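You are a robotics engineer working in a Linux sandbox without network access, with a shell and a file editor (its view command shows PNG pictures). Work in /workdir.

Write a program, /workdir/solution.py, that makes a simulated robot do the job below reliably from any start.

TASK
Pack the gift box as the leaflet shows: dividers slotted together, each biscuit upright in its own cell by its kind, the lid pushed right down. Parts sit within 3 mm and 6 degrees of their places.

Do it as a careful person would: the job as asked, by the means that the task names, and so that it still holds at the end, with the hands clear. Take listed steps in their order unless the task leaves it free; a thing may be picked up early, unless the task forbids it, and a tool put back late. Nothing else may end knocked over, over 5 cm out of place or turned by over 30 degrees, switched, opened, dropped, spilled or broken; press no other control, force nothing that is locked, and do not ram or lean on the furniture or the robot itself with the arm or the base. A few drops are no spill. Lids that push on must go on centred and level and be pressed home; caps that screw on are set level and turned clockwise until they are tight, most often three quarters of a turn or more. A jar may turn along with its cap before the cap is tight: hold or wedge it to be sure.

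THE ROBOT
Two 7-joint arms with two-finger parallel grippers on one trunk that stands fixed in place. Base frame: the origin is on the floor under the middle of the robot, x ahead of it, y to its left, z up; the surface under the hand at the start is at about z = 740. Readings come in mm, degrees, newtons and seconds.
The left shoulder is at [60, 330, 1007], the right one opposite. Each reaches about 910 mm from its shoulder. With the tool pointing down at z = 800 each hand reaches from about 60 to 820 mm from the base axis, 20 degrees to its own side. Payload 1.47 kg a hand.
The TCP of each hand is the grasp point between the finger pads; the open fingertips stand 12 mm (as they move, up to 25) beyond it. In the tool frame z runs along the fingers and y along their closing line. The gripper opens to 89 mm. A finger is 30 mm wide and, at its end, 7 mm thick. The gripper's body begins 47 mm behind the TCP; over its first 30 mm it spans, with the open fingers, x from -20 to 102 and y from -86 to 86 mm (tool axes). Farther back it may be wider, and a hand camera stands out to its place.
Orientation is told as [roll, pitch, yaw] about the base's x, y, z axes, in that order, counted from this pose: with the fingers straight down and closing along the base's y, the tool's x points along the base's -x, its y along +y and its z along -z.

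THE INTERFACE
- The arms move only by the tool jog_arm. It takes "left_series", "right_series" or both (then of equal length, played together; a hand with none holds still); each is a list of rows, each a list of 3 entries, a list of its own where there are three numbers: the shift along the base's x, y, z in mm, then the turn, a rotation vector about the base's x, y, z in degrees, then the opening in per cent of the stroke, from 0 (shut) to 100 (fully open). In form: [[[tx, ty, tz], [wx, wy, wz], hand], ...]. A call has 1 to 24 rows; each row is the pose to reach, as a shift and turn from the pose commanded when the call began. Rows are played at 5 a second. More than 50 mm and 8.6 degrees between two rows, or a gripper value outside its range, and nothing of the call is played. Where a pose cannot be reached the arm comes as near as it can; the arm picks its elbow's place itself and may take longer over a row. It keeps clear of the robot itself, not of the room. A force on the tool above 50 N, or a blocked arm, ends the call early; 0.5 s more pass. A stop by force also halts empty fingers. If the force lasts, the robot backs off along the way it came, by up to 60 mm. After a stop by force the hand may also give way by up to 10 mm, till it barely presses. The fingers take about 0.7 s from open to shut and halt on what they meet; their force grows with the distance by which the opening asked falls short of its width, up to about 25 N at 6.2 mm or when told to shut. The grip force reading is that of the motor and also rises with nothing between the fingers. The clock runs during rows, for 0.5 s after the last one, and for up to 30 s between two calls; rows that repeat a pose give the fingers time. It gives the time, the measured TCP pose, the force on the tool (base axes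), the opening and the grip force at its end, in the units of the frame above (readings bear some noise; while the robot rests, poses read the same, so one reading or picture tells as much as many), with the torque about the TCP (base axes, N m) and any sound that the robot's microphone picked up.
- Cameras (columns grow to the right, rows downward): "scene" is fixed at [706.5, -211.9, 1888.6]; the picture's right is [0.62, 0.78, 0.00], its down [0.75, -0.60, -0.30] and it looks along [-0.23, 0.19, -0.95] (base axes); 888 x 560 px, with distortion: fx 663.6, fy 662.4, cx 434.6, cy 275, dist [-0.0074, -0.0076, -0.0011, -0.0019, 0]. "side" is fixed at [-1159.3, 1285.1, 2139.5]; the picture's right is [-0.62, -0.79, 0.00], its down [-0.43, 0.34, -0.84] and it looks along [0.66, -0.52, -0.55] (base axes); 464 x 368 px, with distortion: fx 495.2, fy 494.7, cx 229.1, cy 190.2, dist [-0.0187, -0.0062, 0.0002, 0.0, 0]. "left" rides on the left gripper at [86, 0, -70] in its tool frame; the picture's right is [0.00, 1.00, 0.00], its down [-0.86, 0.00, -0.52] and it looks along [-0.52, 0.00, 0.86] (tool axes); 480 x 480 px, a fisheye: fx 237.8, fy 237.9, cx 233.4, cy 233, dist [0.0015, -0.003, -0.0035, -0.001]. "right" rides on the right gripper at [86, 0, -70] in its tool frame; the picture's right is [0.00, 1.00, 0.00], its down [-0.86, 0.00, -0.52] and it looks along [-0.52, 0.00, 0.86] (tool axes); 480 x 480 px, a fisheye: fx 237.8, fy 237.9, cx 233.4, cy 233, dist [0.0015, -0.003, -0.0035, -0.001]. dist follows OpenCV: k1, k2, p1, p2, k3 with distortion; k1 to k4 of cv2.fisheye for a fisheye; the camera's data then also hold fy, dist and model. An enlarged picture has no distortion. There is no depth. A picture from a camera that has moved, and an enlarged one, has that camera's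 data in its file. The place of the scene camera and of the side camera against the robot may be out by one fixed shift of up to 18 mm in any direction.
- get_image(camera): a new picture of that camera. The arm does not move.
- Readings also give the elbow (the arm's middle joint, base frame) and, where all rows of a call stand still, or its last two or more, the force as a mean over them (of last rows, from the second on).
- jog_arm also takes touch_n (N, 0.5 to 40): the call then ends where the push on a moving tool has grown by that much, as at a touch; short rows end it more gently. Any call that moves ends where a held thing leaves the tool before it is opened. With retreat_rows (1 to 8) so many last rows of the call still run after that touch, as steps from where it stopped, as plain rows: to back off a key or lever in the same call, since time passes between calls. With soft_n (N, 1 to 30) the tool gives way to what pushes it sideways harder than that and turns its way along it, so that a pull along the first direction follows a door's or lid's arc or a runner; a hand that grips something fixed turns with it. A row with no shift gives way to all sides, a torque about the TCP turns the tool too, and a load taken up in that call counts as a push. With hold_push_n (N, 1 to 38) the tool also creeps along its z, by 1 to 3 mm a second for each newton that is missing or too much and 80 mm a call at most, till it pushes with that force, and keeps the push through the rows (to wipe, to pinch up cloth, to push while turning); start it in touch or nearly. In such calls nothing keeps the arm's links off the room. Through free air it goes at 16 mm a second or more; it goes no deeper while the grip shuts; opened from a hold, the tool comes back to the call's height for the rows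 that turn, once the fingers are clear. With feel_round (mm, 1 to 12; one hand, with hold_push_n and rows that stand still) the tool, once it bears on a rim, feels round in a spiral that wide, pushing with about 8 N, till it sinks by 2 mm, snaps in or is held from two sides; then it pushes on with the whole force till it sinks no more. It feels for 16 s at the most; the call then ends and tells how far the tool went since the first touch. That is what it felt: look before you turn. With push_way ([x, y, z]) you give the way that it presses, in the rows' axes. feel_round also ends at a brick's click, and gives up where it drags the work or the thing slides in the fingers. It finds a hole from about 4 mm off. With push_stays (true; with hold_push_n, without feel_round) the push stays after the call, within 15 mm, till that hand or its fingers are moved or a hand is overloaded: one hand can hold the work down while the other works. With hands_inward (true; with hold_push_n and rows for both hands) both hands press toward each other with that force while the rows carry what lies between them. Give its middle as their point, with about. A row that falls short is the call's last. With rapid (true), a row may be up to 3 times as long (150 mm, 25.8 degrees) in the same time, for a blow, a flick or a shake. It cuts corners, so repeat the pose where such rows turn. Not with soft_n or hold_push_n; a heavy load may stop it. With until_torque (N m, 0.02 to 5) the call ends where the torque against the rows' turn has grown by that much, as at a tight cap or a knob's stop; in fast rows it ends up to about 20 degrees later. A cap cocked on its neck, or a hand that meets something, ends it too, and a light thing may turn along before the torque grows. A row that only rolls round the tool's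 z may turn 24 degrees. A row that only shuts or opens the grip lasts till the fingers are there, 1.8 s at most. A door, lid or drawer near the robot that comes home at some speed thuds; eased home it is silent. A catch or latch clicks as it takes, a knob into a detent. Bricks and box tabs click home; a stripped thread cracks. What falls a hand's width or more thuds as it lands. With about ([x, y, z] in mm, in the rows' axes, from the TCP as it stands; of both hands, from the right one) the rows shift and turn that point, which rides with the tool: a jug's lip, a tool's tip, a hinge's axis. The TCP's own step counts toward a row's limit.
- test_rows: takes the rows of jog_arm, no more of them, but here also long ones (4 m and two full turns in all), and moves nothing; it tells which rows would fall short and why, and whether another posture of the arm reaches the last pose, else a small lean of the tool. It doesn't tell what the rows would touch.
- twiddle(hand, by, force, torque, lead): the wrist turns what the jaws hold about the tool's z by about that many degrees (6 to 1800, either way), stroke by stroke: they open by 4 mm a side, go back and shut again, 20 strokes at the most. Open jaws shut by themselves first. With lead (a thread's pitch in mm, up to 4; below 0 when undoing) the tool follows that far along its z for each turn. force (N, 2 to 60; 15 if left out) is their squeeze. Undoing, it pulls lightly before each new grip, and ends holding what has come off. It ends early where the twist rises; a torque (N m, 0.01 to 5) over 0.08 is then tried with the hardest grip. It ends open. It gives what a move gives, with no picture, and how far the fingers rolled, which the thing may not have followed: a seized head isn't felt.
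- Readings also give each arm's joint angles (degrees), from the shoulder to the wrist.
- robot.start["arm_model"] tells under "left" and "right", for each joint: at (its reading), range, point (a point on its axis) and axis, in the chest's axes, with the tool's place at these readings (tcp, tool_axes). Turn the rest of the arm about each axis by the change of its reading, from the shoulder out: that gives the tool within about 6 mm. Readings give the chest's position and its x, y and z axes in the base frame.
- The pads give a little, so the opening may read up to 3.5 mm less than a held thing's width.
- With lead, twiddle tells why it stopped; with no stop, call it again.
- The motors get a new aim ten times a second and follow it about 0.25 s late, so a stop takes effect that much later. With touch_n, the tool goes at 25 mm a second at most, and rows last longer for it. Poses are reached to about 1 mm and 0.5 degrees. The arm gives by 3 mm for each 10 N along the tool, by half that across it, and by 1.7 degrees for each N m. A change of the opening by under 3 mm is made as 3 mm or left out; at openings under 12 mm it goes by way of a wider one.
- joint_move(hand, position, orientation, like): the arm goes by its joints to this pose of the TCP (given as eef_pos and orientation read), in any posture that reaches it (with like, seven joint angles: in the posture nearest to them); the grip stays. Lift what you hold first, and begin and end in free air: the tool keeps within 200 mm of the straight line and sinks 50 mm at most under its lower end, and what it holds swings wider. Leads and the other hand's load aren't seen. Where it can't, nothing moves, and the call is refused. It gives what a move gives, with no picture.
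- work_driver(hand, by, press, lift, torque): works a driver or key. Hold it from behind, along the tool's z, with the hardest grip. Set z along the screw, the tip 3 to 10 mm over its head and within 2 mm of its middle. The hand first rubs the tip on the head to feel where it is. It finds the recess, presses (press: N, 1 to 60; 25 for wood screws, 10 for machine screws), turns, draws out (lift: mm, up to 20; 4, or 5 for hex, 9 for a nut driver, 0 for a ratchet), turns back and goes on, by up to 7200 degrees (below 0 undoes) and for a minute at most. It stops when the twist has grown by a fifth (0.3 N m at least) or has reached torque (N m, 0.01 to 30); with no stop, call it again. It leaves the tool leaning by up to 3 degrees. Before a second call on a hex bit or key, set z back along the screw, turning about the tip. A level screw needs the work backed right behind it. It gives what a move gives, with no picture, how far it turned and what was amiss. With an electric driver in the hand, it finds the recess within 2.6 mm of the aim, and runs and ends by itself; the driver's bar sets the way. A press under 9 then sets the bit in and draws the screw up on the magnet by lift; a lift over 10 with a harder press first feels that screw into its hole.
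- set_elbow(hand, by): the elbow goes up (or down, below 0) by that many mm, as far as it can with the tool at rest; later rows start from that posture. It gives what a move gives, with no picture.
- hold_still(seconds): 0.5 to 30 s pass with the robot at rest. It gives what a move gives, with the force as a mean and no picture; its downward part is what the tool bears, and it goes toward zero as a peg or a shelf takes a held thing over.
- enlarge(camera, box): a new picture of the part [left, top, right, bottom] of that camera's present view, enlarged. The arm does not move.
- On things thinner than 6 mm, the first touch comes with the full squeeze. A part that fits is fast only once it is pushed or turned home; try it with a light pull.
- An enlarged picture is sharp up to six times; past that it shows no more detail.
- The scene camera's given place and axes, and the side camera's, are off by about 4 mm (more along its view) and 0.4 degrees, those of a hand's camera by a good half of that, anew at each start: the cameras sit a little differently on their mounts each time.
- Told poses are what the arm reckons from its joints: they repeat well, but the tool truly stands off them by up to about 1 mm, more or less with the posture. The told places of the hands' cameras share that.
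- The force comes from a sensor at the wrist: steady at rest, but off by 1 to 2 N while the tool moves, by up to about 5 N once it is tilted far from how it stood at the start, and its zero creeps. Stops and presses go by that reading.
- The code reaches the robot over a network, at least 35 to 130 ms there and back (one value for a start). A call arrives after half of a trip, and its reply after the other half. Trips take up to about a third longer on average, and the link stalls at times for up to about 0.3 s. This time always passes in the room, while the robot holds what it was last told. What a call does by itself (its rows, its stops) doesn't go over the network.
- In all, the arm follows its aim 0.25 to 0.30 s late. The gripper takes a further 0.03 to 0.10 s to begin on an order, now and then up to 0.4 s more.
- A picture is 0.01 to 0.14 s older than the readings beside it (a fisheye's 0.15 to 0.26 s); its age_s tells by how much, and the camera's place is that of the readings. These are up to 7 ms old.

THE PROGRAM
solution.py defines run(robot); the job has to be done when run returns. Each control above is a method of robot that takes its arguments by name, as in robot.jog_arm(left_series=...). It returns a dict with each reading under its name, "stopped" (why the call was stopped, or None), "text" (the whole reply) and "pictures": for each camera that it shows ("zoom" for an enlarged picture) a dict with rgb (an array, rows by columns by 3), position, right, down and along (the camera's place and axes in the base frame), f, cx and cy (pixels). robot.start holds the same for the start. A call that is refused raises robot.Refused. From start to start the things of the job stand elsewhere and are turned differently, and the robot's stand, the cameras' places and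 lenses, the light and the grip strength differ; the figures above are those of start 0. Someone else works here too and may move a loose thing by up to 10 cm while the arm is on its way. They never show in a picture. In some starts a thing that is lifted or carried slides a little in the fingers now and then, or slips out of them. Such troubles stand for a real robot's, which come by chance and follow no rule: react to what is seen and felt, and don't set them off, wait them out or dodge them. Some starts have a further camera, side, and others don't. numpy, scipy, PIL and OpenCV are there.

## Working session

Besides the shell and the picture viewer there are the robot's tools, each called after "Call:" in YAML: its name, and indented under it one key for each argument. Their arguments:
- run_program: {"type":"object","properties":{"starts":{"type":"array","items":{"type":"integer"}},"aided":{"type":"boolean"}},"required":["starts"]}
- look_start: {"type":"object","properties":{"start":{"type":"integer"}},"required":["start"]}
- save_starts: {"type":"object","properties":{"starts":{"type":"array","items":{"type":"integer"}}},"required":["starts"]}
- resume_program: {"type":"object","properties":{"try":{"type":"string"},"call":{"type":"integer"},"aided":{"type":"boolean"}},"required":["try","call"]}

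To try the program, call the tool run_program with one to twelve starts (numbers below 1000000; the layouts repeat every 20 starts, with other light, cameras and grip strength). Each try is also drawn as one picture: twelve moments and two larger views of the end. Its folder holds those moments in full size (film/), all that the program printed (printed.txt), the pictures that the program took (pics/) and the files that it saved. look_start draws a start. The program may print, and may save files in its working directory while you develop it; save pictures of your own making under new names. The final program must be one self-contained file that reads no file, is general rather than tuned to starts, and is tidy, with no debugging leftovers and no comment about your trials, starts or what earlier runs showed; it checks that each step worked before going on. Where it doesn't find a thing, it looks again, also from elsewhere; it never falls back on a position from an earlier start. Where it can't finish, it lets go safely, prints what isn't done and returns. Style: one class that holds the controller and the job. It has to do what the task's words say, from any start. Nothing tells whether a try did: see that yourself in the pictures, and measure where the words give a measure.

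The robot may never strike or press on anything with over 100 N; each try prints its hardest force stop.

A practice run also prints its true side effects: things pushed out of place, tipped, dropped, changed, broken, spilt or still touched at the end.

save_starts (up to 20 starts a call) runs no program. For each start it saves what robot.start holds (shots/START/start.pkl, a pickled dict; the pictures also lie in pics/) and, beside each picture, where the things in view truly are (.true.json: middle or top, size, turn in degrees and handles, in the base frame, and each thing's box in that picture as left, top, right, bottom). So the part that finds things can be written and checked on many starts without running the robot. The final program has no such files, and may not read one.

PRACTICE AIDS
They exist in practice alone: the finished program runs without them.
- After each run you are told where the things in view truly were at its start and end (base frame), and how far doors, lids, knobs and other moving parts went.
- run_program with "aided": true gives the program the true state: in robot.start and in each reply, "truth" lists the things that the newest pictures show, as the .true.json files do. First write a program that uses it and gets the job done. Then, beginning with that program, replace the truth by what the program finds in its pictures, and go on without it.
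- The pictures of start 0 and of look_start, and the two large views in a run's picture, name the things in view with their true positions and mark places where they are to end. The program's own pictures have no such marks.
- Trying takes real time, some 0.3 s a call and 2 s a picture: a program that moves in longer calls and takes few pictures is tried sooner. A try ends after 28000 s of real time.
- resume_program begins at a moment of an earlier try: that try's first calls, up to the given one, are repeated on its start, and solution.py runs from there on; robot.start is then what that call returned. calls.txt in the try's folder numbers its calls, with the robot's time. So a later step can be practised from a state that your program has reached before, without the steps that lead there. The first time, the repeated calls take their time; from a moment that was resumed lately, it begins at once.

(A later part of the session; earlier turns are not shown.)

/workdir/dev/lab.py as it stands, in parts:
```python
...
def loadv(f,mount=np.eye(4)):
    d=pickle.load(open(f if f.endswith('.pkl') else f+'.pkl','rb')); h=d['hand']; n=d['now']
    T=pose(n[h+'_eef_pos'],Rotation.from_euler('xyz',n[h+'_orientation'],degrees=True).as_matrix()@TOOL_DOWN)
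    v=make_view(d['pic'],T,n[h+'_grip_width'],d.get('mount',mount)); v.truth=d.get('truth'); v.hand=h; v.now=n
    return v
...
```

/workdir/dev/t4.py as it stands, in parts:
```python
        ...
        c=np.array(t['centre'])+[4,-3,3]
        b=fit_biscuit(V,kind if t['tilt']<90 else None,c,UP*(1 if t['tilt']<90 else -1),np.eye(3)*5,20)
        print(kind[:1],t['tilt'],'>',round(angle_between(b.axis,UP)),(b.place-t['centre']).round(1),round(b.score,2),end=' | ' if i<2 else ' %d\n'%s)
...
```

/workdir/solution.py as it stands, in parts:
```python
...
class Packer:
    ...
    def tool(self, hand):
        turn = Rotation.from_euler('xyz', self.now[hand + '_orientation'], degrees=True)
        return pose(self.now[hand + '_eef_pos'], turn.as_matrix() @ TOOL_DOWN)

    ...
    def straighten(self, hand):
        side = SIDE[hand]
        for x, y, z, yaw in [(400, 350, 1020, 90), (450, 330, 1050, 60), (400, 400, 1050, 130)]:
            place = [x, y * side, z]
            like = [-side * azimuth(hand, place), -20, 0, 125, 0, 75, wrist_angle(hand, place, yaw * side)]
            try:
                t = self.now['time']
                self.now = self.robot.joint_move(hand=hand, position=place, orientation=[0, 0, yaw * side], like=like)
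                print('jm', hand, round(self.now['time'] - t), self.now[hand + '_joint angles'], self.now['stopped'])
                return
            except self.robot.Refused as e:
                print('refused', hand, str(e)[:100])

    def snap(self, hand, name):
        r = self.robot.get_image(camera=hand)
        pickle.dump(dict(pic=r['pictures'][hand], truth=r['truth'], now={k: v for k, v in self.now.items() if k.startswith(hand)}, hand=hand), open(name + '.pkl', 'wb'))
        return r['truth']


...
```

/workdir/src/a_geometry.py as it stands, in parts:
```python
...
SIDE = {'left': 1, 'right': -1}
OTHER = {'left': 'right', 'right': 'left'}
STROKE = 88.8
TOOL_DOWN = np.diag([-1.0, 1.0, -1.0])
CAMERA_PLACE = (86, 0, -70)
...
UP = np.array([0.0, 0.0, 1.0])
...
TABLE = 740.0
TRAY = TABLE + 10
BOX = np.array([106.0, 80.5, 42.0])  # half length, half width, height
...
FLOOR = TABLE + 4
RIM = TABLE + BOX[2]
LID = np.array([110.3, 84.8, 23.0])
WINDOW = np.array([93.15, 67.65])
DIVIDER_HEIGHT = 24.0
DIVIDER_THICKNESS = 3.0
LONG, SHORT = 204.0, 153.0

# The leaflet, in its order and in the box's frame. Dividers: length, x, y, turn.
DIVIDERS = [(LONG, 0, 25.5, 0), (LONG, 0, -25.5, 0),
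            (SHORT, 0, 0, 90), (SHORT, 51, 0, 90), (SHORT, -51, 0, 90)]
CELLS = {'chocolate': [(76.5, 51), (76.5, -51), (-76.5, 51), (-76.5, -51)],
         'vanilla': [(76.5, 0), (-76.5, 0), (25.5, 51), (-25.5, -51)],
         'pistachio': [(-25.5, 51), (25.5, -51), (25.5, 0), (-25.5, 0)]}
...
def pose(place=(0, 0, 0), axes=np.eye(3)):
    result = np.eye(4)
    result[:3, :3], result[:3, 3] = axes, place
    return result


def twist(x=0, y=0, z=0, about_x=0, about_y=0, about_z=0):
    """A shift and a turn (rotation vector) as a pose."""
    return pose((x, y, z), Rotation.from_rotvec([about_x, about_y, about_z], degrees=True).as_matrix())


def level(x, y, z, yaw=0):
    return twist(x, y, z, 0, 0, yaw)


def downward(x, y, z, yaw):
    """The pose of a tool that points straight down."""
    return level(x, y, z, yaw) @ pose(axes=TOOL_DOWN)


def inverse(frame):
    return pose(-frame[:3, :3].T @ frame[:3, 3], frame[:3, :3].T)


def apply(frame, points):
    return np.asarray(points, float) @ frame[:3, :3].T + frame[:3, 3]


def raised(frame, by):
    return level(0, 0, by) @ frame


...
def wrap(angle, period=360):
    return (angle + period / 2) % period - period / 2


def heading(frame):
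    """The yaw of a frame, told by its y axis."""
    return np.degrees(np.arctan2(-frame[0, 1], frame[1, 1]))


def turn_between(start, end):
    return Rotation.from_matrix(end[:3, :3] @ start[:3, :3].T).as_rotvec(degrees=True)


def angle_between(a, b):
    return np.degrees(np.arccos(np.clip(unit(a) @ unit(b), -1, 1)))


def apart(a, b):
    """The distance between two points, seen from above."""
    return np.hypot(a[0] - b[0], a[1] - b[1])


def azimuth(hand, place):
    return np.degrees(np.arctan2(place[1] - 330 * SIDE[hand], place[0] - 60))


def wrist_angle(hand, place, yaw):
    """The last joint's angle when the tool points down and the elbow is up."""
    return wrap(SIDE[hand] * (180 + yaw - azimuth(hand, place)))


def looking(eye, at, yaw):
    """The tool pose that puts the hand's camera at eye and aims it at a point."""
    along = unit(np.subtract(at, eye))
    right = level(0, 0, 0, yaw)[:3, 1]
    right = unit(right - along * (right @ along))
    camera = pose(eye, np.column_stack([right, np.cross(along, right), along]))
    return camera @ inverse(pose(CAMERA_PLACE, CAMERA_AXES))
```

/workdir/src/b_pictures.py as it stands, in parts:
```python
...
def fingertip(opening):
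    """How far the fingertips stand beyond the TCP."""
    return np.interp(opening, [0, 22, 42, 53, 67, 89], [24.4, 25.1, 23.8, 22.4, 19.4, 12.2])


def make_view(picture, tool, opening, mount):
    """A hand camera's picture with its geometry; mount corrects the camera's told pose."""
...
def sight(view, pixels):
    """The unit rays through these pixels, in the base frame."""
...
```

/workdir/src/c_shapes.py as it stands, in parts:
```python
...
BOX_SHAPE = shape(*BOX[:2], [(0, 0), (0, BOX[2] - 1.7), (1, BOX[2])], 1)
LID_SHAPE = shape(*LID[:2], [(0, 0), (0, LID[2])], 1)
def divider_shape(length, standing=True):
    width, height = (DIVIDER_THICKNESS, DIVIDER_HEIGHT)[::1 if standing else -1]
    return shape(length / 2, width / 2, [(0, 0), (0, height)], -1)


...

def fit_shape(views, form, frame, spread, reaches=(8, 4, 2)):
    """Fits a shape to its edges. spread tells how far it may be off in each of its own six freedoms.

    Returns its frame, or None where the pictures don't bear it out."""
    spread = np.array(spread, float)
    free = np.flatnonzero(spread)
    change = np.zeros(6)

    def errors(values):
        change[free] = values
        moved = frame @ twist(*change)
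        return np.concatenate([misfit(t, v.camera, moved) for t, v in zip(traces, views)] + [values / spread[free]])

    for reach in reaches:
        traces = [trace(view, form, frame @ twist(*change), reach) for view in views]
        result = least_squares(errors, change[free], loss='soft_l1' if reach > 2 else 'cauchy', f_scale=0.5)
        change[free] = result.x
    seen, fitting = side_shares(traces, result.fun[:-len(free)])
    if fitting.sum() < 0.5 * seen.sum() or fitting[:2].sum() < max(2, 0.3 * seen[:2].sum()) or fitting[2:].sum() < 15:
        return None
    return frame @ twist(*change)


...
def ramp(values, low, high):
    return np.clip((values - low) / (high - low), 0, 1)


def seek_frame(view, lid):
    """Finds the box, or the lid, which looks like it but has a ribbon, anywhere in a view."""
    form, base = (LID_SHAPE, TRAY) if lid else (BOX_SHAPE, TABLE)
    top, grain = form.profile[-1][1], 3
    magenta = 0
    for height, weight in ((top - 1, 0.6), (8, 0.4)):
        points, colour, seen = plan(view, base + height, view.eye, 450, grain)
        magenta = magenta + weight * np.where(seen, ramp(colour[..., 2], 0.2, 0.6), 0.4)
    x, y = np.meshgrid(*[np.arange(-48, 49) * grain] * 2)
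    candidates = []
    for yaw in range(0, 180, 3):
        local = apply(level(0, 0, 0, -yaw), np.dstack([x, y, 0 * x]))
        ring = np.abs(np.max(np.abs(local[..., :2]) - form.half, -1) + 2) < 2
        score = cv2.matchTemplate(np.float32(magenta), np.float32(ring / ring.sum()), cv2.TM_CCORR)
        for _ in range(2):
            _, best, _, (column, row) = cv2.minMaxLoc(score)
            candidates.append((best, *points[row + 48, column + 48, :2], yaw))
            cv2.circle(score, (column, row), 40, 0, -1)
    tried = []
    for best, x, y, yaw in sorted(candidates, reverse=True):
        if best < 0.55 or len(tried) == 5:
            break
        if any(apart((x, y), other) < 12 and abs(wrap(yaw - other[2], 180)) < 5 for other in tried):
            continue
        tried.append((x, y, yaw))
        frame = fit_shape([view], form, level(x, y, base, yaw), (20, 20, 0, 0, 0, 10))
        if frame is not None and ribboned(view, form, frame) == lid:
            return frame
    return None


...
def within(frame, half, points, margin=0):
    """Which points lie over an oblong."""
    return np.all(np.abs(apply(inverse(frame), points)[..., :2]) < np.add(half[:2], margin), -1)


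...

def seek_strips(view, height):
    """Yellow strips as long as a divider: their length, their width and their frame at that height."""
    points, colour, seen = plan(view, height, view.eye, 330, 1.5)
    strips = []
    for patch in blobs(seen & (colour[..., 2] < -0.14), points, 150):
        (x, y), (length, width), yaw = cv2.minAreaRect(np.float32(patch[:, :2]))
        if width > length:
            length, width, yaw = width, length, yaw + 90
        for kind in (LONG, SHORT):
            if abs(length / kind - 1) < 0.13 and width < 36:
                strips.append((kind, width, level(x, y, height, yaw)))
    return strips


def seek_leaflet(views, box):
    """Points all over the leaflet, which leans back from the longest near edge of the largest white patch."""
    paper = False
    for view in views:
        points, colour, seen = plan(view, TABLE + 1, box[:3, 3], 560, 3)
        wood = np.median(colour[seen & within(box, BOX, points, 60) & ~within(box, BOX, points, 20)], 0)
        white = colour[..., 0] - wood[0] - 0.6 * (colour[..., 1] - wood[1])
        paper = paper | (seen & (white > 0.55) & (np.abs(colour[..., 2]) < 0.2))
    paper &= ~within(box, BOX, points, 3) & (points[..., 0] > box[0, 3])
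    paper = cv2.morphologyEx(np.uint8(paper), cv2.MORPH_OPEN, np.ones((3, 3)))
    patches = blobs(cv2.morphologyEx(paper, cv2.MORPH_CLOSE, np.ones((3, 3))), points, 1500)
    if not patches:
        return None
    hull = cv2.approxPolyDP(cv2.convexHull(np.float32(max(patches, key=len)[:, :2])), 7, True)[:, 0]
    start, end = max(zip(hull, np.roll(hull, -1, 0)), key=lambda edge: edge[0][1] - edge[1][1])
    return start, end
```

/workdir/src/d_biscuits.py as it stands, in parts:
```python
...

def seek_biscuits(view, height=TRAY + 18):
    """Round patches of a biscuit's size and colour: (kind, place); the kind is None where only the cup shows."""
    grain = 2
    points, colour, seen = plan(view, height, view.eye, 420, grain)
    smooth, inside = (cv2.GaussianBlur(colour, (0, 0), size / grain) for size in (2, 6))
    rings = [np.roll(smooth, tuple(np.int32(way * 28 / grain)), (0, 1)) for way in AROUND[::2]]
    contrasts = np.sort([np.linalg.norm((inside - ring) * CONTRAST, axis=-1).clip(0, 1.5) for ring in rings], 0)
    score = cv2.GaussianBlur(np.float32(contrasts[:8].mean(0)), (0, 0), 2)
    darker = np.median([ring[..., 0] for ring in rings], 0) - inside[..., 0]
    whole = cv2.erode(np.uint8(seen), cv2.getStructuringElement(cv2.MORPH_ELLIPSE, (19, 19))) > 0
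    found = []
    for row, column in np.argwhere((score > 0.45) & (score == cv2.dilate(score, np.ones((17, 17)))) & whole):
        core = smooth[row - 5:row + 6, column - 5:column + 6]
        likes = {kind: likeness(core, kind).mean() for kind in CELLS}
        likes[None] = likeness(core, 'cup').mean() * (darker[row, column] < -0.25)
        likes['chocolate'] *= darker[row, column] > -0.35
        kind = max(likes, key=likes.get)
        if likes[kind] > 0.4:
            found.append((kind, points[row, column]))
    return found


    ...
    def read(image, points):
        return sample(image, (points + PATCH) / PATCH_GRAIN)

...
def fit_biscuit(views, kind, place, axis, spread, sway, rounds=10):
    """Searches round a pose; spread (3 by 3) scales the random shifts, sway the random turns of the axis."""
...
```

```bash
cd /workdir && python3 - <<'E'
s=open('src/c_shapes.py').read()
s=s.replace("""    top, grain = form.profile[-1][1], 3
    magenta = 0
    for height, weight in ((top - 1, 0.6), (8, 0.4)):""","""    top, band, grain = form.profile[-1][1], 16 if lid else 4, 3
    magenta = 0
    for height, weight in ((top - 1, 0.6), (top - 6 if lid else 8, 0.4)):""")
s=s.replace("ramp(colour[..., 2], 0.2, 0.6), 0.4)","ramp(colour[..., 2], 0.15, 0.5), 0.4)")
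s=s.replace("ring = np.abs(np.max(np.abs(local[..., :2]) - form.half, -1) + 2) < 2","ring = np.abs(np.max(np.abs(local[..., :2]) - form.half, -1) + band / 2) < band / 2")
s=s.replace("level(x, y, base, yaw), (20, 20, 0, 0, 0, 10))","level(x, y, base, yaw), (20, 20, 3, lid, lid, 10))")
s=s.replace("""    return start, end
""","""    left_end = level(*start, TABLE, np.degrees(np.arctan2(*(start - end))) * -1)
    across, up = np.meshgrid(np.arange(0, LEAFLET[0] + 1, 12), np.arange(0, LEAFLET[1] + 1, 12))
    lean = np.radians(LEAFLET_LEAN)
    return apply(left_end, np.dstack([up * np.sin(lean), -across, up * np.cos(lean)])).reshape(-1, 3)


def hide_lid(view, lid):
    \"\"\"Takes what a lid's frame and ribbon cover out of a view; its window stays.\"\"\"
    rows, columns = np.indices(view.free.shape)
    rays = sight(view, np.dstack([columns, rows])) @ lid[:3, :3]
    eye = apply(inverse(lid), view.eye)
    top, bottom = (np.abs(eye + rays * (height - eye[2]) / np.minimum(rays[..., 2:], -1e-3))[..., :2]
                   for height in (LID[2], 0))
    window = np.all(top < WINDOW - 2, -1) & (top[..., 0] > 11) & np.all(bottom < LID[:2] - 6, -1)
    beside = np.any(top > LID[:2] + 2, -1) & np.any(bottom > LID[:2] + 2, -1)
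    view.free *= window | beside


def rim_points(frame, half, heights):
    \"\"\"Points round an oblong at these heights.\"\"\"
    points = [(a, b) for a in np.linspace(-1, 1, 27) for b in (-1, 1)]
    points += [point[::-1] for point in points]
    return apply(frame, [(a * half[0], b * half[1], z) for a, b in points for z in heights])


def clearance(tool, opening, points):
    \"\"\"The gap between a hand and the nearest of these points.\"\"\"
    local = apply(inverse(tool), points)
    local[:, 1] = np.abs(local[:, 1])
    tip, half = fingertip(opening), opening / 2
    blocks = np.array([[(-15, half - 10, tip - 45), (15, half + 12, tip)], [(-20, 0, -47), (20, half + 28, tip - 38)],
                       [(-40, 0, -130), (108, 62, -47)], [(-55, 0, -330), (55, 55, -130)]])
    gaps = np.maximum(blocks[:, 0] - local[:, None], local[:, None] - blocks[:, 1])
    return np.linalg.norm(np.maximum(gaps, 0), axis=-1).min(initial=1000)
""")
open('src/c_shapes.py','w').write(s)
s=open('src/a_geometry.py').read()
s=s.replace("LONG, SHORT = 204.0, 153.0\n","LONG, SHORT = 204.0, 153.0\nBISCUIT_HALF_HEIGHT = 16.0\nLEAFLET, LEAFLET_LEAN = (425, 300), 28\n")
s=s.replace("def looking(","""def sweep(hand, start, goal, wrist_now, step):
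    \"\"\"Poses on the straight way to a goal; they spin the way that keeps the wrist off its stop.\"\"\"
    wrist = wrist_angle(hand, goal[:3, 3], heading(goal)) - wrist_now
    swing = azimuth(hand, goal[:3, 3]) - azimuth(hand, start[:3, 3]) + SIDE[hand] * wrist
    spin = swing + wrap(heading(goal) - heading(start) - swing)
    spun = level(0, 0, 0, spin) @ start
    lean = spun[:3, :3].T @ turn_between(spun, goal)
    shift = goal[:3, 3] - start[:3, 3]
    count = int(max(np.linalg.norm(shift) / step, (abs(spin) + np.linalg.norm(lean)) / 8.3)) + 1
    return [pose(start[:3, 3] + shift * share, (level(0, 0, 0, spin * share) @ start @ twist(0, 0, 0, *lean * share))[:3, :3])
            for share in np.arange(1, count + 1) / count]


def looking(""")
open('src/a_geometry.py','w').write(s)
E
cat > src/g_packer.py <<'E'


# ---------------------------------------------------------------- the job

CARRY = 842.0  # the TCP's height at which a held part clears all that lies about
HIGH = 1060.0  # the TCP's height for looking round, above the leaflet
STATIONS = {'left': [(470, 300, 90), (600, 400, 60), (340, 420, 110), (500, 120, 90), (680, 260, 60)],
            'right': [(420, -270, -90), (540, -330, -90), (480, 20, -90), (330, -380, -110), (330, -120, -60)]}
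DIVIDER_GRIP = pose((0, 0, 35), TOOL_DOWN)  # the tool in the frame of the part that it holds
LID_GRIP = pose((0, 0, 51), TOOL_DOWN)
BISCUIT_GRIP = 27.5  # the TCP's height over a biscuit's middle
SEATED = FLOOR + BISCUIT_HALF_HEIGHT


class Packer:
    """Drives the two arms through the job, one arm at a time."""

    def __init__(self, robot):
        self.robot = robot
        self.now = robot.start
        self.opening = {hand: STROKE for hand in SIDE}
        self.mount = {hand: np.eye(4) for hand in SIDE}
        self.box = None
        self.leaflet = np.zeros((0, 3))
        self.things = []  # the loose biscuits last seen, as (kind, place)
        self.ground = []  # places known to be on the table
        self.to_do = ['dividers', 'biscuits', 'lid']

    def pack(self):
        try:
            self.get_ready()
            for step in (self.pack_dividers, self.pack_biscuits, self.pack_lid):
                step()
                self.to_do.pop(0)
        except (RuntimeError, self.robot.Refused) as trouble:
            print(f'Not done: {", ".join(self.to_do)} ({trouble}).')
        for hand in SIDE:
            self.park(hand)

    # ------------------------------------------------------------ moving

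    def tool(self, hand):
        turn = Rotation.from_euler('xyz', self.now[hand + '_orientation'], degrees=True)
        return pose(self.now[hand + '_eef_pos'], turn.as_matrix() @ TOOL_DOWN)

    def width(self, hand):
        return self.now[hand + '_grip_width']

    def holds(self, hand):
        return self.opening[hand] == 0 and self.width(hand) > 1.2

    def play(self, hand, poses, **options):
        """Runs the tool through these poses; False if it was stopped on the way."""
        start = self.tool(hand)
        for first in range(0, len(poses), 24):
            batch = poses[first:first + 24]
            rows = [[(goal[:3, 3] - start[:3, 3]).tolist(), turn_between(start, goal).tolist(),
                     100 * self.opening[hand] / STROKE] for goal in batch]
            self.now = self.robot.jog_arm(**{hand + '_series': rows}, **options)
            if self.now['stopped']:
                return False
            start = batch[-1]
        return True

    def way(self, hand, goal, step=45):
        return sweep(hand, self.tool(hand), goal, self.now[hand + '_joint angles'][6], step)

    def move(self, hand, goal, step=45, **options):
        return self.play(hand, self.way(hand, goal, step) + [goal], **options)

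    def feel(self, hand, goal, force=4):
        """Moves slowly; False if it touched something on the way."""
        return self.move(hand, goal, 4, touch_n=force)

    def grip(self, hand, opening):
        self.opening[hand] = opening
        self.play(hand, [self.tool(hand)])

    def rise(self, hand, height=CARRY):
        below = height - self.tool(hand)[2, 3]
        return below < 3 or self.move(hand, raised(self.tool(hand), below), 25)

    def travel(self, hand, goal):
        """Goes to a pose over the things on the table and round the leaflet. False if its load fell."""
        loaded = self.holds(hand)
        if self.tool(OTHER[hand])[1, 3] * SIDE[OTHER[hand]] < 330 or self.tool(OTHER[hand])[2, 3] < 980:
            self.park(OTHER[hand])
        for _ in range(3):
            if self.rise(hand, min(CARRY, goal[2, 3])) and all(self.move(hand, stop) for stop in self.stops(hand, goal)):
                break
            if loaded and not self.holds(hand):
                return False
            self.rise(hand, self.tool(hand)[2, 3] + 40)
        if np.linalg.norm(self.tool(hand)[:3, 3] - goal[:3, 3]) > 6:
            raise RuntimeError(f'the {hand} hand cannot get to {goal[:3, 3].round()}')
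        return self.holds(hand) or not loaded

    def stops(self, hand, goal):
        gaps = [clearance(stop, 60, self.leaflet) for stop in [self.tool(hand)] + self.way(hand, goal, 25)]
        if min(gaps) >= min(25, gaps[0] - 1, gaps[-1] - 1):
            return [goal]
        front = self.leaflet[:, 0].min() - 110
        return [level(min(front - stop[0, 3], 0), 0, 0) @ stop for stop in (self.tool(hand), goal)] + [goal]

    def park(self, hand):
        self.rise(hand)
        for stop in self.stops(hand, downward(360, 400 * SIDE[hand], 1020, 90 * SIDE[hand])):
            self.move(hand, stop)

    def straighten(self, hand):
        """Brings an arm, however it stands, into the posture with the elbow up."""
        side = SIDE[hand]
        for x, y, z, yaw in ((400, 350, 1020, 90), (450, 330, 1060, 60), (400, 400, 1060, 130)):
            place = [x, y * side, z]
            like = [-side * azimuth(hand, place), -20, 0, 125, 0, 75, wrist_angle(hand, place, yaw * side)]
            try:
                self.now = self.robot.joint_move(hand=hand, position=place, orientation=[0, 0, yaw * side], like=like)
                return
            except self.robot.Refused:
                continue

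    def easiest(self, hand, poses, opening, obstacles=()):
        """Of these tool poses the one that keeps clear of things, spares the wrist and turns it least."""
        points = np.vstack([self.leaflet, *obstacles])

        def cost(tool):
            wrist = wrist_angle(hand, tool[:3, 3], heading(tool))
            return (10 * max(abs(wrist) - 155, 0) + abs(wrist - self.now[hand + '_joint angles'][6]) / 60
                    - min(clearance(tool, opening, points), 14) - min(clearance(tool, opening, self.leaflet), 40) / 5)

        return min(poses, key=cost)

    def either_way(self, hand, frame, grip):
        """A part's frame, or that turned by half a turn, whichever the hand can better hold it in."""
        return self.easiest(hand, [frame @ level(0, 0, 0, turn) @ grip for turn in (0, 180)], 30) @ inverse(grip)

    # ------------------------------------------------------------ looking

    def look(self, hand):
        picture = self.robot.get_image(camera=hand)['pictures'][hand]
        return make_view(picture, self.tool(hand), self.width(hand), self.mount[hand])

    def look_round(self, hand):
        """Views of the table from above, one after the other."""
        for x, y, yaw in STATIONS[hand]:
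            self.travel(hand, downward(x, y, HIGH, yaw) @ twist(-CAMERA_PLACE[0]))
            yield self.look(hand)

    def get_ready(self):
        views = []
        for hand in ('right', 'left'):
            self.straighten(hand)
        for hand, y in (('left', 230), ('right', 40)):
            self.travel(hand, downward(500, y, HIGH, 90 * SIDE[hand]) @ twist(-CAMERA_PLACE[0]))
            views.append(self.look(hand))
        self.find_box('right', views[-1])
        leaflet = seek_leaflet(views, self.box)
        if leaflet is not None:
            self.leaflet = leaflet
        for hand in ('left', 'right'):
            self.calibrate(hand)

    def find_box(self, hand, view, load=None):
        """Finds the box in this view or, if it isn't there, from higher up and from elsewhere."""
        for x, y in ((None, None), (480, 40), (480, -130), (480, 200), (350, 40), (600, 40)):
            if x is not None:
                self.travel(hand, downward(x, y, HIGH, 90 * SIDE[hand]) @ twist(-CAMERA_PLACE[0]))
                view = self.look(hand)
                if load is not None:
                    hide_lid(view, view.tool @ load)
            box = seek_frame(view, lid=False)
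            if box is not None:
                self.box = level(box[0, 3], box[1, 3], TABLE, heading(box))
                return
        raise RuntimeError('the box is not to be seen')

    def see_box(self, hand, view, load=None):
        """Measures the box anew. False if it has been moved, and had to be found again."""
        box = fit_shape([view], BOX_SHAPE, self.box, (10, 10, 0, 0, 0, 5))
        if box is None:
            self.find_box(hand, view, load)
            return False
        moved = apart(box[:3, 3], self.box[:3, 3]) > 5
        self.box = box
        return not moved

    def calibrate(self, hand):
        """Measures how the camera sits on the hand, by spinning it over the box at two heights."""
        for _ in range(4):
            x, y = self.box[:2, 3]
            views = []
            for wrist, height in ((-135, 960), (-45, 865), (45, 960), (135, 865)):
                self.travel(hand, downward(x, y, height, azimuth(hand, (x, y)) + 180 + SIDE[hand] * wrist))
                views.append(self.look(hand))
            mount, box, share = fit_mount(views, self.box)
            if share > 0.6:
                self.mount[hand], self.box = mount, box
                return
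            self.find_box(hand, views[-1])
        raise RuntimeError(f'the {hand} camera cannot be measured')

    # ------------------------------------------------------------ dividers

    def pack_dividers(self):
        for length, x, y, turn in DIVIDERS:
            slot = level(x, y, FLOOR - TABLE, turn)
            for _ in range(6):
                held = self.fetch_divider('right', length)
                if held is not None and self.insert_divider('right', length, held, slot):
                    break
            else:
                raise RuntimeError('a divider does not go in')

    def fetch_divider(self, hand, length):
        """Takes a divider of this length; returns its frame in the tool's, or None."""
        self.grip(hand, 50)
        for view in self.look_round(hand):
            strips = [frame for kind, _, frame in seek_strips(view, TRAY + DIVIDER_HEIGHT)
                      if kind == length and not within(self.box, BOX, frame[:3, 3])]
            for strip in sorted(strips, key=lambda frame: apart(frame[:3, 3], view.eye)):
                frame = fit_shape([view], divider_shape(length), raised(strip, -DIVIDER_HEIGHT), (10, 10, 0, 0, 0, 5))
                if frame is not None:
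                    return self.take_divider(hand, length, frame)
        raise RuntimeError('a divider is not to be seen')

    def take_divider(self, hand, length, frame):
        form = divider_shape(length)
        frame = self.either_way(hand, frame, DIVIDER_GRIP)
        self.opening[hand] = 20
        self.travel(hand, raised(frame @ DIVIDER_GRIP, 45))
        frame = fit_shape([self.look(hand)], form, frame, (10, 10, 0, 0, 0, 5))
        if frame is None:
            return None
        if self.move(hand, raised(frame @ DIVIDER_GRIP, 22)) and self.feel(hand, frame @ DIVIDER_GRIP):
            self.grip(hand, 0)
        if not self.holds(hand) or self.width(hand) > 5:
            self.grip(hand, 20)
            return None
        held = inverse(self.tool(hand)) @ frame
        held = pose((held[0, 3], 0, held[2, 3]), TOOL_DOWN)
        return held if self.rise(hand) and self.holds(hand) else None

    def insert_divider(self, hand, length, held, slot):
        """Puts a held divider into its slot in the box and makes sure that it is there."""
        form = divider_shape(length)
        for _ in range(8):
            goal = self.either_way(hand, self.box @ slot, inverse(held))
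            turned = inverse(self.box) @ goal
            if not self.travel(hand, raised(goal, BOX[2] + 12) @ inverse(held)):
                return False
            view = self.look(hand)
            if not self.see_box(hand, view):
                continue
            frame = fit_shape([view], form, view.tool @ held, (3, 0.5, 0.5, 0, 0.2, 0.3))
            if frame is not None:
                held = inverse(view.tool) @ frame
            goal = self.box @ turned
            if self.lower_divider(hand, length, held, goal):
                self.grip(hand, 16)
                self.rise(hand)
                return self.divider_sits(self.look(hand), length, goal)
            if not self.holds(hand):
                return False
        raise RuntimeError('a divider does not go in')

    def lower_divider(self, hand, length, held, goal):
        """Dips one end under the rim first, sets it near the wall and then brings the rest down level."""
        rim, dip = RIM - FLOOR, np.degrees(8 / length)
        stages = [(-2, rim + 9, dip), (-2, rim + 5, dip), (-2, rim + 1, dip), (0.7, rim, dip), (0.7, rim - 3, dip / 2),
                  (0.5, rim - 7, 0)] + [(0, height, 0) for height in np.arange(rim - 11, -5, -3.5)]
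        self.play(hand, [goal @ twist(x, 0, z, 0, pitch) @ inverse(held) for x, z, pitch in stages], touch_n=5)
        if not self.holds(hand) or (self.tool(hand) @ held)[2, 3] > FLOOR + 3:
            return False
        self.feel(hand, raised(self.tool(hand), -3), 5)
        return True

    def divider_sits(self, view, length, goal):
        frame = fit_shape([view], divider_shape(length), goal, (2, 2, 2, 0, 0, 1), (4, 2))
        return frame is not None and np.abs(apply(inverse(goal), frame[:3, 3])).max() < 3

    # ------------------------------------------------------------ biscuits

    def pack_biscuits(self):
        for kind, cells in CELLS.items():
            for cell in cells:
                for _ in range(6):
                    biscuit = self.find_biscuit('left', kind)
                    held = biscuit and self.take_biscuit('left', biscuit)
                    if held is not None and self.place_biscuit('left', kind, held, cell):
                        break

    def find_biscuit(self, hand, kind):
        self.grip(hand, 58)
        for view in self.look_round(hand):
            self.things = [thing for thing in seek_biscuits(view) if not within(self.box, BOX, thing[1], 5)
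                           and np.linalg.norm(self.leaflet - thing[1], axis=1).min(initial=1000) > 20]
            for place in sorted((place for sort, place in self.things if sort == kind), key=lambda p: apart(p, view.eye)):
                rough = fit_biscuit([view], kind, place - 4 * UP, UP, np.diag([4, 4, 0]), 0, 5)
                if rough.score > 0.3:
                    return self.measure_biscuit(hand, kind, rough.place)
        raise RuntimeError(f'a {kind} biscuit is not to be seen')

    def obstacles(self, place):
        """Points on the box and on the biscuits other than the one at this place."""
        others = [other for _, other in self.things if apart(other, place) > 25]
        return [rim_points(self.box, BOX, (20, BOX[2]))] + [other + np.pad(AROUND[::2] * 21, ((0, 0), (0, 1))) for other in others]

    def grips(self, place):
        return [downward(*place + BISCUIT_GRIP * UP, yaw) for yaw in range(0, 360, 10)]

    def measure_biscuit(self, hand, kind, place):
        """Looks at a biscuit from two sides; the hand ends over it, turned as it will take it."""
        grip = self.easiest(hand, self.grips(place), 58, self.obstacles(place))
        hovers = [raised(other, 40) for other in self.grips(place) if abs(wrap(heading(other) - heading(grip))) > 65]
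        views = []
        for hover in (self.easiest(hand, hovers, 58), raised(grip, 40)):
            self.travel(hand, hover)
            views.append(self.look(hand))
        biscuit = fit_biscuit(views, kind, place, UP, np.diag([4, 4, 6]), 0)
        biscuit.yaw = heading(grip)
        return biscuit if biscuit.score > 0.35 else None

    def take_biscuit(self, hand, biscuit):
        grip = downward(*biscuit.place + BISCUIT_GRIP * UP, biscuit.yaw)
        if self.move(hand, raised(grip, 22)) and self.feel(hand, grip):
            self.grip(hand, 0)
        if not self.holds(hand) or self.width(hand) < 33:
            self.grip(hand, 58)
            return None
        held = apply(inverse(self.tool(hand)), biscuit.place) * [1, 0, 1]
        self.look(hand)
        return held if self.rise(hand) and self.holds(hand) else None

    def place_biscuit(self, hand, kind, held, cell):
        at_end, at_side = abs(cell[0]) > 60, abs(cell[1]) > 30
        turns = (0, 90, 180, 270) if at_end == at_side else (0, 180) if at_end else (90, 270)
        tips = (RIM if at_end and at_side else FLOOR + DIVIDER_HEIGHT) + 1.5
        height = tips + fingertip(self.width(hand))
        for _ in range(6):
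            x, y, _ = apply(self.box, (*cell, 0))
            goal = self.easiest(hand, [downward(x, y, height, heading(self.box) + turn) for turn in turns], 50)
            turned = inverse(self.box) @ goal
            if not self.travel(hand, raised(goal, CARRY - height)):
                return False
            view = self.look(hand)
            if not self.see_box(hand, view):
                continue
            seen = fit_biscuit([view], kind, apply(view.tool, held), UP, np.outer([2, 0, 0], view.tool[:3, 0]), 0, 5)
            goal = self.box @ turned @ twist(-apply(inverse(view.tool), seen.place)[0])
            if self.move(hand, raised(goal, 826 - height)) and self.feel(hand, goal):
                self.grip(hand, 47)
                self.rise(hand, 900)
                self.look(hand)
                return True
            if not self.holds(hand):
                return False
        raise RuntimeError(f'a {kind} biscuit does not go in')

    # ------------------------------------------------------------ lid

    def pack_lid(self):
        for _ in range(5):
            held = self.fetch_lid('right')
            if held is not None and self.put_lid_on('right', held):
                return
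        raise RuntimeError('the lid does not go on')

    def fetch_lid(self, hand):
        self.grip(hand, 40)
        for view in self.look_round(hand):
            lid = seek_frame(view, lid=True)
            if lid is not None:
                break
        else:
            raise RuntimeError('the lid is not to be seen')
        lid = self.either_way(hand, lid, LID_GRIP)
        views = []
        for over in (raised(lid @ LID_GRIP, 110) @ twist(-60), raised(lid @ LID_GRIP, 40)):
            self.travel(hand, over)
            views.append(self.look(hand))
        lid = fit_shape(views, LID_SHAPE, lid, (10, 10, 5, 1, 1, 5))
        if lid is None:
            return None
        if self.move(hand, raised(lid @ LID_GRIP, 22)) and self.feel(hand, lid @ LID_GRIP):
            self.grip(hand, 0)
        if not self.holds(hand) or not 12 < self.width(hand) < 24:
            self.grip(hand, 40)
            return None
        held = inverse(self.tool(hand)) @ lid
        return held if self.rise(hand, CARRY + 15) and self.holds(hand) else None

    def put_lid_on(self, hand, held):
        for _ in range(6):
            view = self.look(hand)
            lid = fit_shape([view], LID_SHAPE, view.tool @ held, (3, 1, 3, 0.3, 2, 1))
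            if lid is not None:
                held = inverse(view.tool) @ lid
            goal = self.either_way(hand, self.box @ level(0, 0, BOX[2] + 3.4 - LID[2]), inverse(held))
            turned = inverse(self.box) @ goal
            if not self.travel(hand, raised(goal, 90) @ inverse(held)):
                return False
            view = self.look(hand)
            hide_lid(view, view.tool @ held)
            if not self.see_box(hand, view, held):
                continue
            goal = self.box @ turned
            self.move(hand, raised(goal, 27) @ inverse(held), 20)
            self.feel(hand, raised(goal, -4) @ inverse(held), 5)
            if (self.tool(hand) @ held)[2, 3] < goal[2, 3] + 3:
                self.feel(hand, raised(self.tool(hand), -8), 12)
                self.grip(hand, 40)
                self.rise(hand, 900)
                self.look(hand)
                return True
        return False


def run(robot):
    Packer(robot).pack()
E
cat > dev/tail.py <<'E'


# ======================= development only =======================
import pickle as _pk, functools as _ft, sys as _sys, traceback as _tb
np.set_printoptions(suppress=True, precision=2, linewidth=200)
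_LOG = open('log.txt', 'w', buffering=1)
_P = [None]
def _log(*a): print('%6.1f' % _P[0].now['time'], *a, file=_LOG)
def _fmt(x):
    if isinstance(x, np.ndarray) and x.shape == (4, 4):
        return 'T(%.1f %.1f %.1f|%.1f t%.1f)' % (*x[:3, 3], heading(x), np.degrees(np.arccos(min(1, abs(x[2, 2])))))
    if isinstance(x, SimpleNamespace):
        if hasattr(x, 'rgb'): return 'v%s' % getattr(x, 'n', '?')
        if hasattr(x, 'score'): return 'B(%s %s t%.0f s%.2f)' % (x.kind, x.place.round(1), angle_between(x.axis, UP), x.score)
        if hasattr(x, 'half'): return 'S%d' % (2 * x.half[0])
    if isinstance(x, (list, tuple)): return '[' + ' '.join(_fmt(y) for y in x[:14]) + ']'
    if isinstance(x, np.ndarray): return str(x.round(1)).replace('\n', '') if x.size < 10 else 'arr'
    if isinstance(x, float): return '%.2f' % x
    return str(x)
def _wrap(f, name, method, enter=True):
    @_ft.wraps(f)
    def g(*a, **k):
        b = a[1:] if method else a
        if enter: _log('>', name, *map(_fmt, b))
        r = f(*a, **k)
        _log('<' if enter else ' ', name, *([] if enter else map(_fmt, b[:3])), '=', _fmt(r))
        return r
    return g
_QUIET = set('tool width holds play way move feel grip rise travel stops park easiest either_way look look_round obstacles grips pack cell_place crowded'.split())
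for _n, _f in list(vars(Packer).items()):
    if callable(_f) and not _n.startswith('_') and _n not in _QUIET: setattr(Packer, _n, _wrap(_f, _n, True))
for _n in ('fit_shape', 'fit_biscuit', 'seek_frame', 'seek_biscuits', 'seek_strips'):
    globals()[_n] = _wrap(globals()[_n], _n, False, False)
_fm = fit_mount
def fit_mount(*a):
    r = _fm(*a); _log('  mount', r[0][:3, 3], Rotation.from_matrix(r[0][:3, :3]).as_rotvec(degrees=True), _fmt(r[1]), round(r[2], 2)); return r
class _Robot:
    def __init__(s, r): s.r = r; s.start = r.start; s.Refused = r.Refused; s.pic = None; s.calls = 0
    def __getattr__(s, n):
        def g(**k):
            s.calls += 1
            r = getattr(s.r, n)(**k)
            if n == 'get_image': s.pic = r
            if n in ('jog_arm', 'joint_move'):
                h = k.get('hand') or ('left' if 'left_series' in k else 'right')
                snd = [l[:90] for l in r['text'].split('\n') if any(w in l for w in ('thud', 'click', 'crack', 'short'))]
                if r['stopped'] or snd or 'touch_n' in k:
                    _log('  call', s.calls, h, r[h + '_eef_pos'], r[h + '_orientation'], 'F', r[h + '_force'], 'M', r[h + '_moment'], 'w', r[h + '_grip_width'], (r['stopped'] or '')[:120], *snd)
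            return r
        return g
_look = Packer.look
_N = [0]
def _look2(s, hand):
    v = _look(s, hand); _N[0] += 1; v.n = _N[0]; r = s.robot.pic
    _pk.dump(dict(pic=r['pictures'][hand], truth=r.get('truth'), now={k: x for k, x in s.now.items() if k.startswith(hand)}, hand=hand, mount=s.mount[hand], box=s.box), open('v%d.pkl' % v.n, 'wb'))
    _log('  look v%d' % v.n, 'call', s.robot.calls, hand, _fmt(v.tool), 'w', s.width(hand))
    return v
Packer.look = _look2
def _new(robot):
    p = Packer(_Robot(robot)); _P[0] = p
    return p
def run(robot):
    p = _new(robot)
    try: p.pack()
    except Exception: _tb.print_exc(); _log(_tb.format_exc())
E
cat > dev/build.sh <<'E'
#!/bin/bash
# build.sh final | dev [extra file]
cd /workdir
if [ "$1" = final ]; then cat src/[a-z]_*.py > solution.py; else cat src/[a-z]_*.py dev/tail.py $2 > solution.py; fi
python3 -m py_compile solution.py && wc -l solution.py
E
chmod +x dev/build.sh; dev/build.sh dev
```

```text
1028 solution.py
```

Call:
run_program:
  starts: [40,43]
  aided: true

```text
start 40: the program ran to its end; ended at 160 s after 97 calls; force stops 0; side effects: gift long is still touched; picture: runs/013_start40/film.png
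truly, at the start (base frame, mm): gift box middle [531.0, 58.0, 761.0], turned 41.0 degrees; long divider middle [297.0, -252.0, 762.0], turned -90.0 degrees; long divider middle [328.0, -252.0, 762.0], turned -90.0 degrees; short divider middle [359.0, -252.0, 762.0], turned -90.0 degrees; short divider middle [390.0, -252.0, 762.0], turned -90.0 degrees; short divider middle [421.0, -252.0, 762.0], turned -90.0 degrees; chocolate sandwich biscuit middle [336.0, 472.0, 766.0], turned -41.0 degrees; vanilla sandwich biscuit middle [351.0, 364.0, 766.0], turned 112.0 degrees; pistachio sandwich biscuit middle [349.0, 279.0, 766.0], turned 135.0 degrees; chocolate sandwich biscuit middle [429.0, 447.0, 766.0], turned 158.0 degrees; vanilla sandwich biscuit middle [427.0, 362.0, 766.0], turned -179.0 degrees; pistachio sandwich biscuit middle [424.0, 245.0, 766.0], turned 53.0 degrees; pistachio sandwich biscuit middle [515.0, 246.0, 766.0], turned 170.0 degrees; vanilla sandwich biscuit middle [503.0, 360.0, 766.0], turned -110.0 degrees; chocolate sandwich biscuit middle [505.0, 445.0, 766.0], turned -87.0 degrees; pistachio sandwich biscuit middle [593.0, 270.0, 766.0], turned -37.0 degrees
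truly, at the end (base frame, mm): gift box middle [534.0, 52.0, 761.0], turned 42.0 degrees; long divider middle [360.0, -399.0, 997.0], turned -90.0 degrees; long divider middle [502.0, 78.0, 765.0], turned -139.0 degrees; short divider middle [359.0, -252.0, 762.0], turned -90.0 degrees; short divider middle [390.0, -252.0, 762.0], turned -90.0 degrees; short divider middle [421.0, -252.0, 762.0], turned -90.0 degrees; chocolate sandwich biscuit middle [336.0, 472.0, 766.0], turned -41.0 degrees; vanilla sandwich biscuit middle [351.0, 364.0, 766.0], turned 112.0 degrees; pistachio sandwich biscuit middle [349.0, 279.0, 766.0], turned 135.0 degrees; chocolate sandwich biscuit middle [429.0, 447.0, 766.0], turned 158.0 degrees; vanilla sandwich biscuit middle [427.0, 362.0, 766.0], turned -179.0 degrees; pistachio sandwich biscuit middle [424.0, 245.0, 766.0], turned 53.0 degrees; pistachio sandwich biscuit middle [515.0, 246.0, 766.0], turned 170.0 degrees; vanilla sandwich biscuit middle [503.0, 360.0, 766.0], turned -110.0 degrees; chocolate sandwich biscuit middle [505.0, 445.0, 766.0], turned -87.0 degrees; pistachio sandwich biscuit middle [593.0, 270.0, 766.0], turned -37.0 degrees
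Not done: dividers, biscuits, lid (a divider does not go in).

start 43: the program ran to its end; ended at 170 s after 107 calls; force stops 0; side effects: none; picture: runs/013_start43/film.png
truly, at the start (base frame, mm): gift box middle [484.0, -52.0, 761.0], turned -3.0 degrees; long divider middle [252.0, -340.0, 762.0], turned -91.0 degrees; long divider middle [283.0, -341.0, 762.0], turned -91.0 degrees; short divider middle [314.0, -341.0, 762.0], turned -91.0 degrees; short divider middle [345.0, -342.0, 762.0], turned -91.0 degrees; short divider middle [376.0, -342.0, 762.0], turned -91.0 degrees; chocolate sandwich biscuit middle [286.0, 309.0, 766.0], turned 88.0 degrees; vanilla sandwich biscuit middle [261.0, 248.0, 766.0], turned -81.0 degrees; pistachio sandwich biscuit middle [256.0, 94.0, 766.0], turned -38.0 degrees; chocolate sandwich biscuit middle [381.0, 307.0, 766.0], turned 149.0 degrees; vanilla sandwich biscuit middle [361.0, 237.0, 766.0], turned 177.0 degrees; pistachio sandwich biscuit middle [356.0, 136.0, 766.0], turned -157.0 degrees; pistachio sandwich biscuit middle [432.0, 133.0, 766.0], turned -134.0 degrees; vanilla sandwich biscuit middle [435.0, 218.0, 766.0], turned -111.0 degrees; chocolate sandwich biscuit middle [486.0, 350.0, 766.0], turned 73.0 degrees; pistachio sandwich biscuit middle [525.0, 121.0, 766.0], turned -132.0 degrees
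truly, at the end (base frame, mm): gift box middle [492.0, -51.0, 761.0], turned -3.0 degrees; long divider middle [498.0, -26.0, 775.0], turned -3.0 degrees; long divider middle [499.0, -63.0, 765.0], turned -3.0 degrees; short divider middle [314.0, -341.0, 762.0], turned -91.0 degrees; short divider middle [345.0, -342.0, 762.0], turned -91.0 degrees; short divider middle [376.0, -342.0, 762.0], turned -91.0 degrees; chocolate sandwich biscuit middle [286.0, 309.0, 766.0], turned 88.0 degrees; vanilla sandwich biscuit middle [261.0, 248.0, 766.0], turned -81.0 degrees; pistachio sandwich biscuit middle [256.0, 94.0, 766.0], turned -38.0 degrees; chocolate sandwich biscuit middle [381.0, 307.0, 766.0], turned 149.0 degrees; vanilla sandwich biscuit middle [361.0, 237.0, 766.0], turned 177.0 degrees; pistachio sandwich biscuit middle [356.0, 136.0, 766.0], turned -157.0 degrees; pistachio sandwich biscuit middle [432.0, 133.0, 766.0], turned -134.0 degrees; vanilla sandwich biscuit middle [435.0, 218.0, 766.0], turned -111.0 degrees; chocolate sandwich biscuit middle [486.0, 350.0, 766.0], turned 73.0 degrees; pistachio sandwich biscuit middle [525.0, 121.0, 766.0], turned -132.0 degrees
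Not done: dividers, biscuits, lid (a divider is not to be seen).
```

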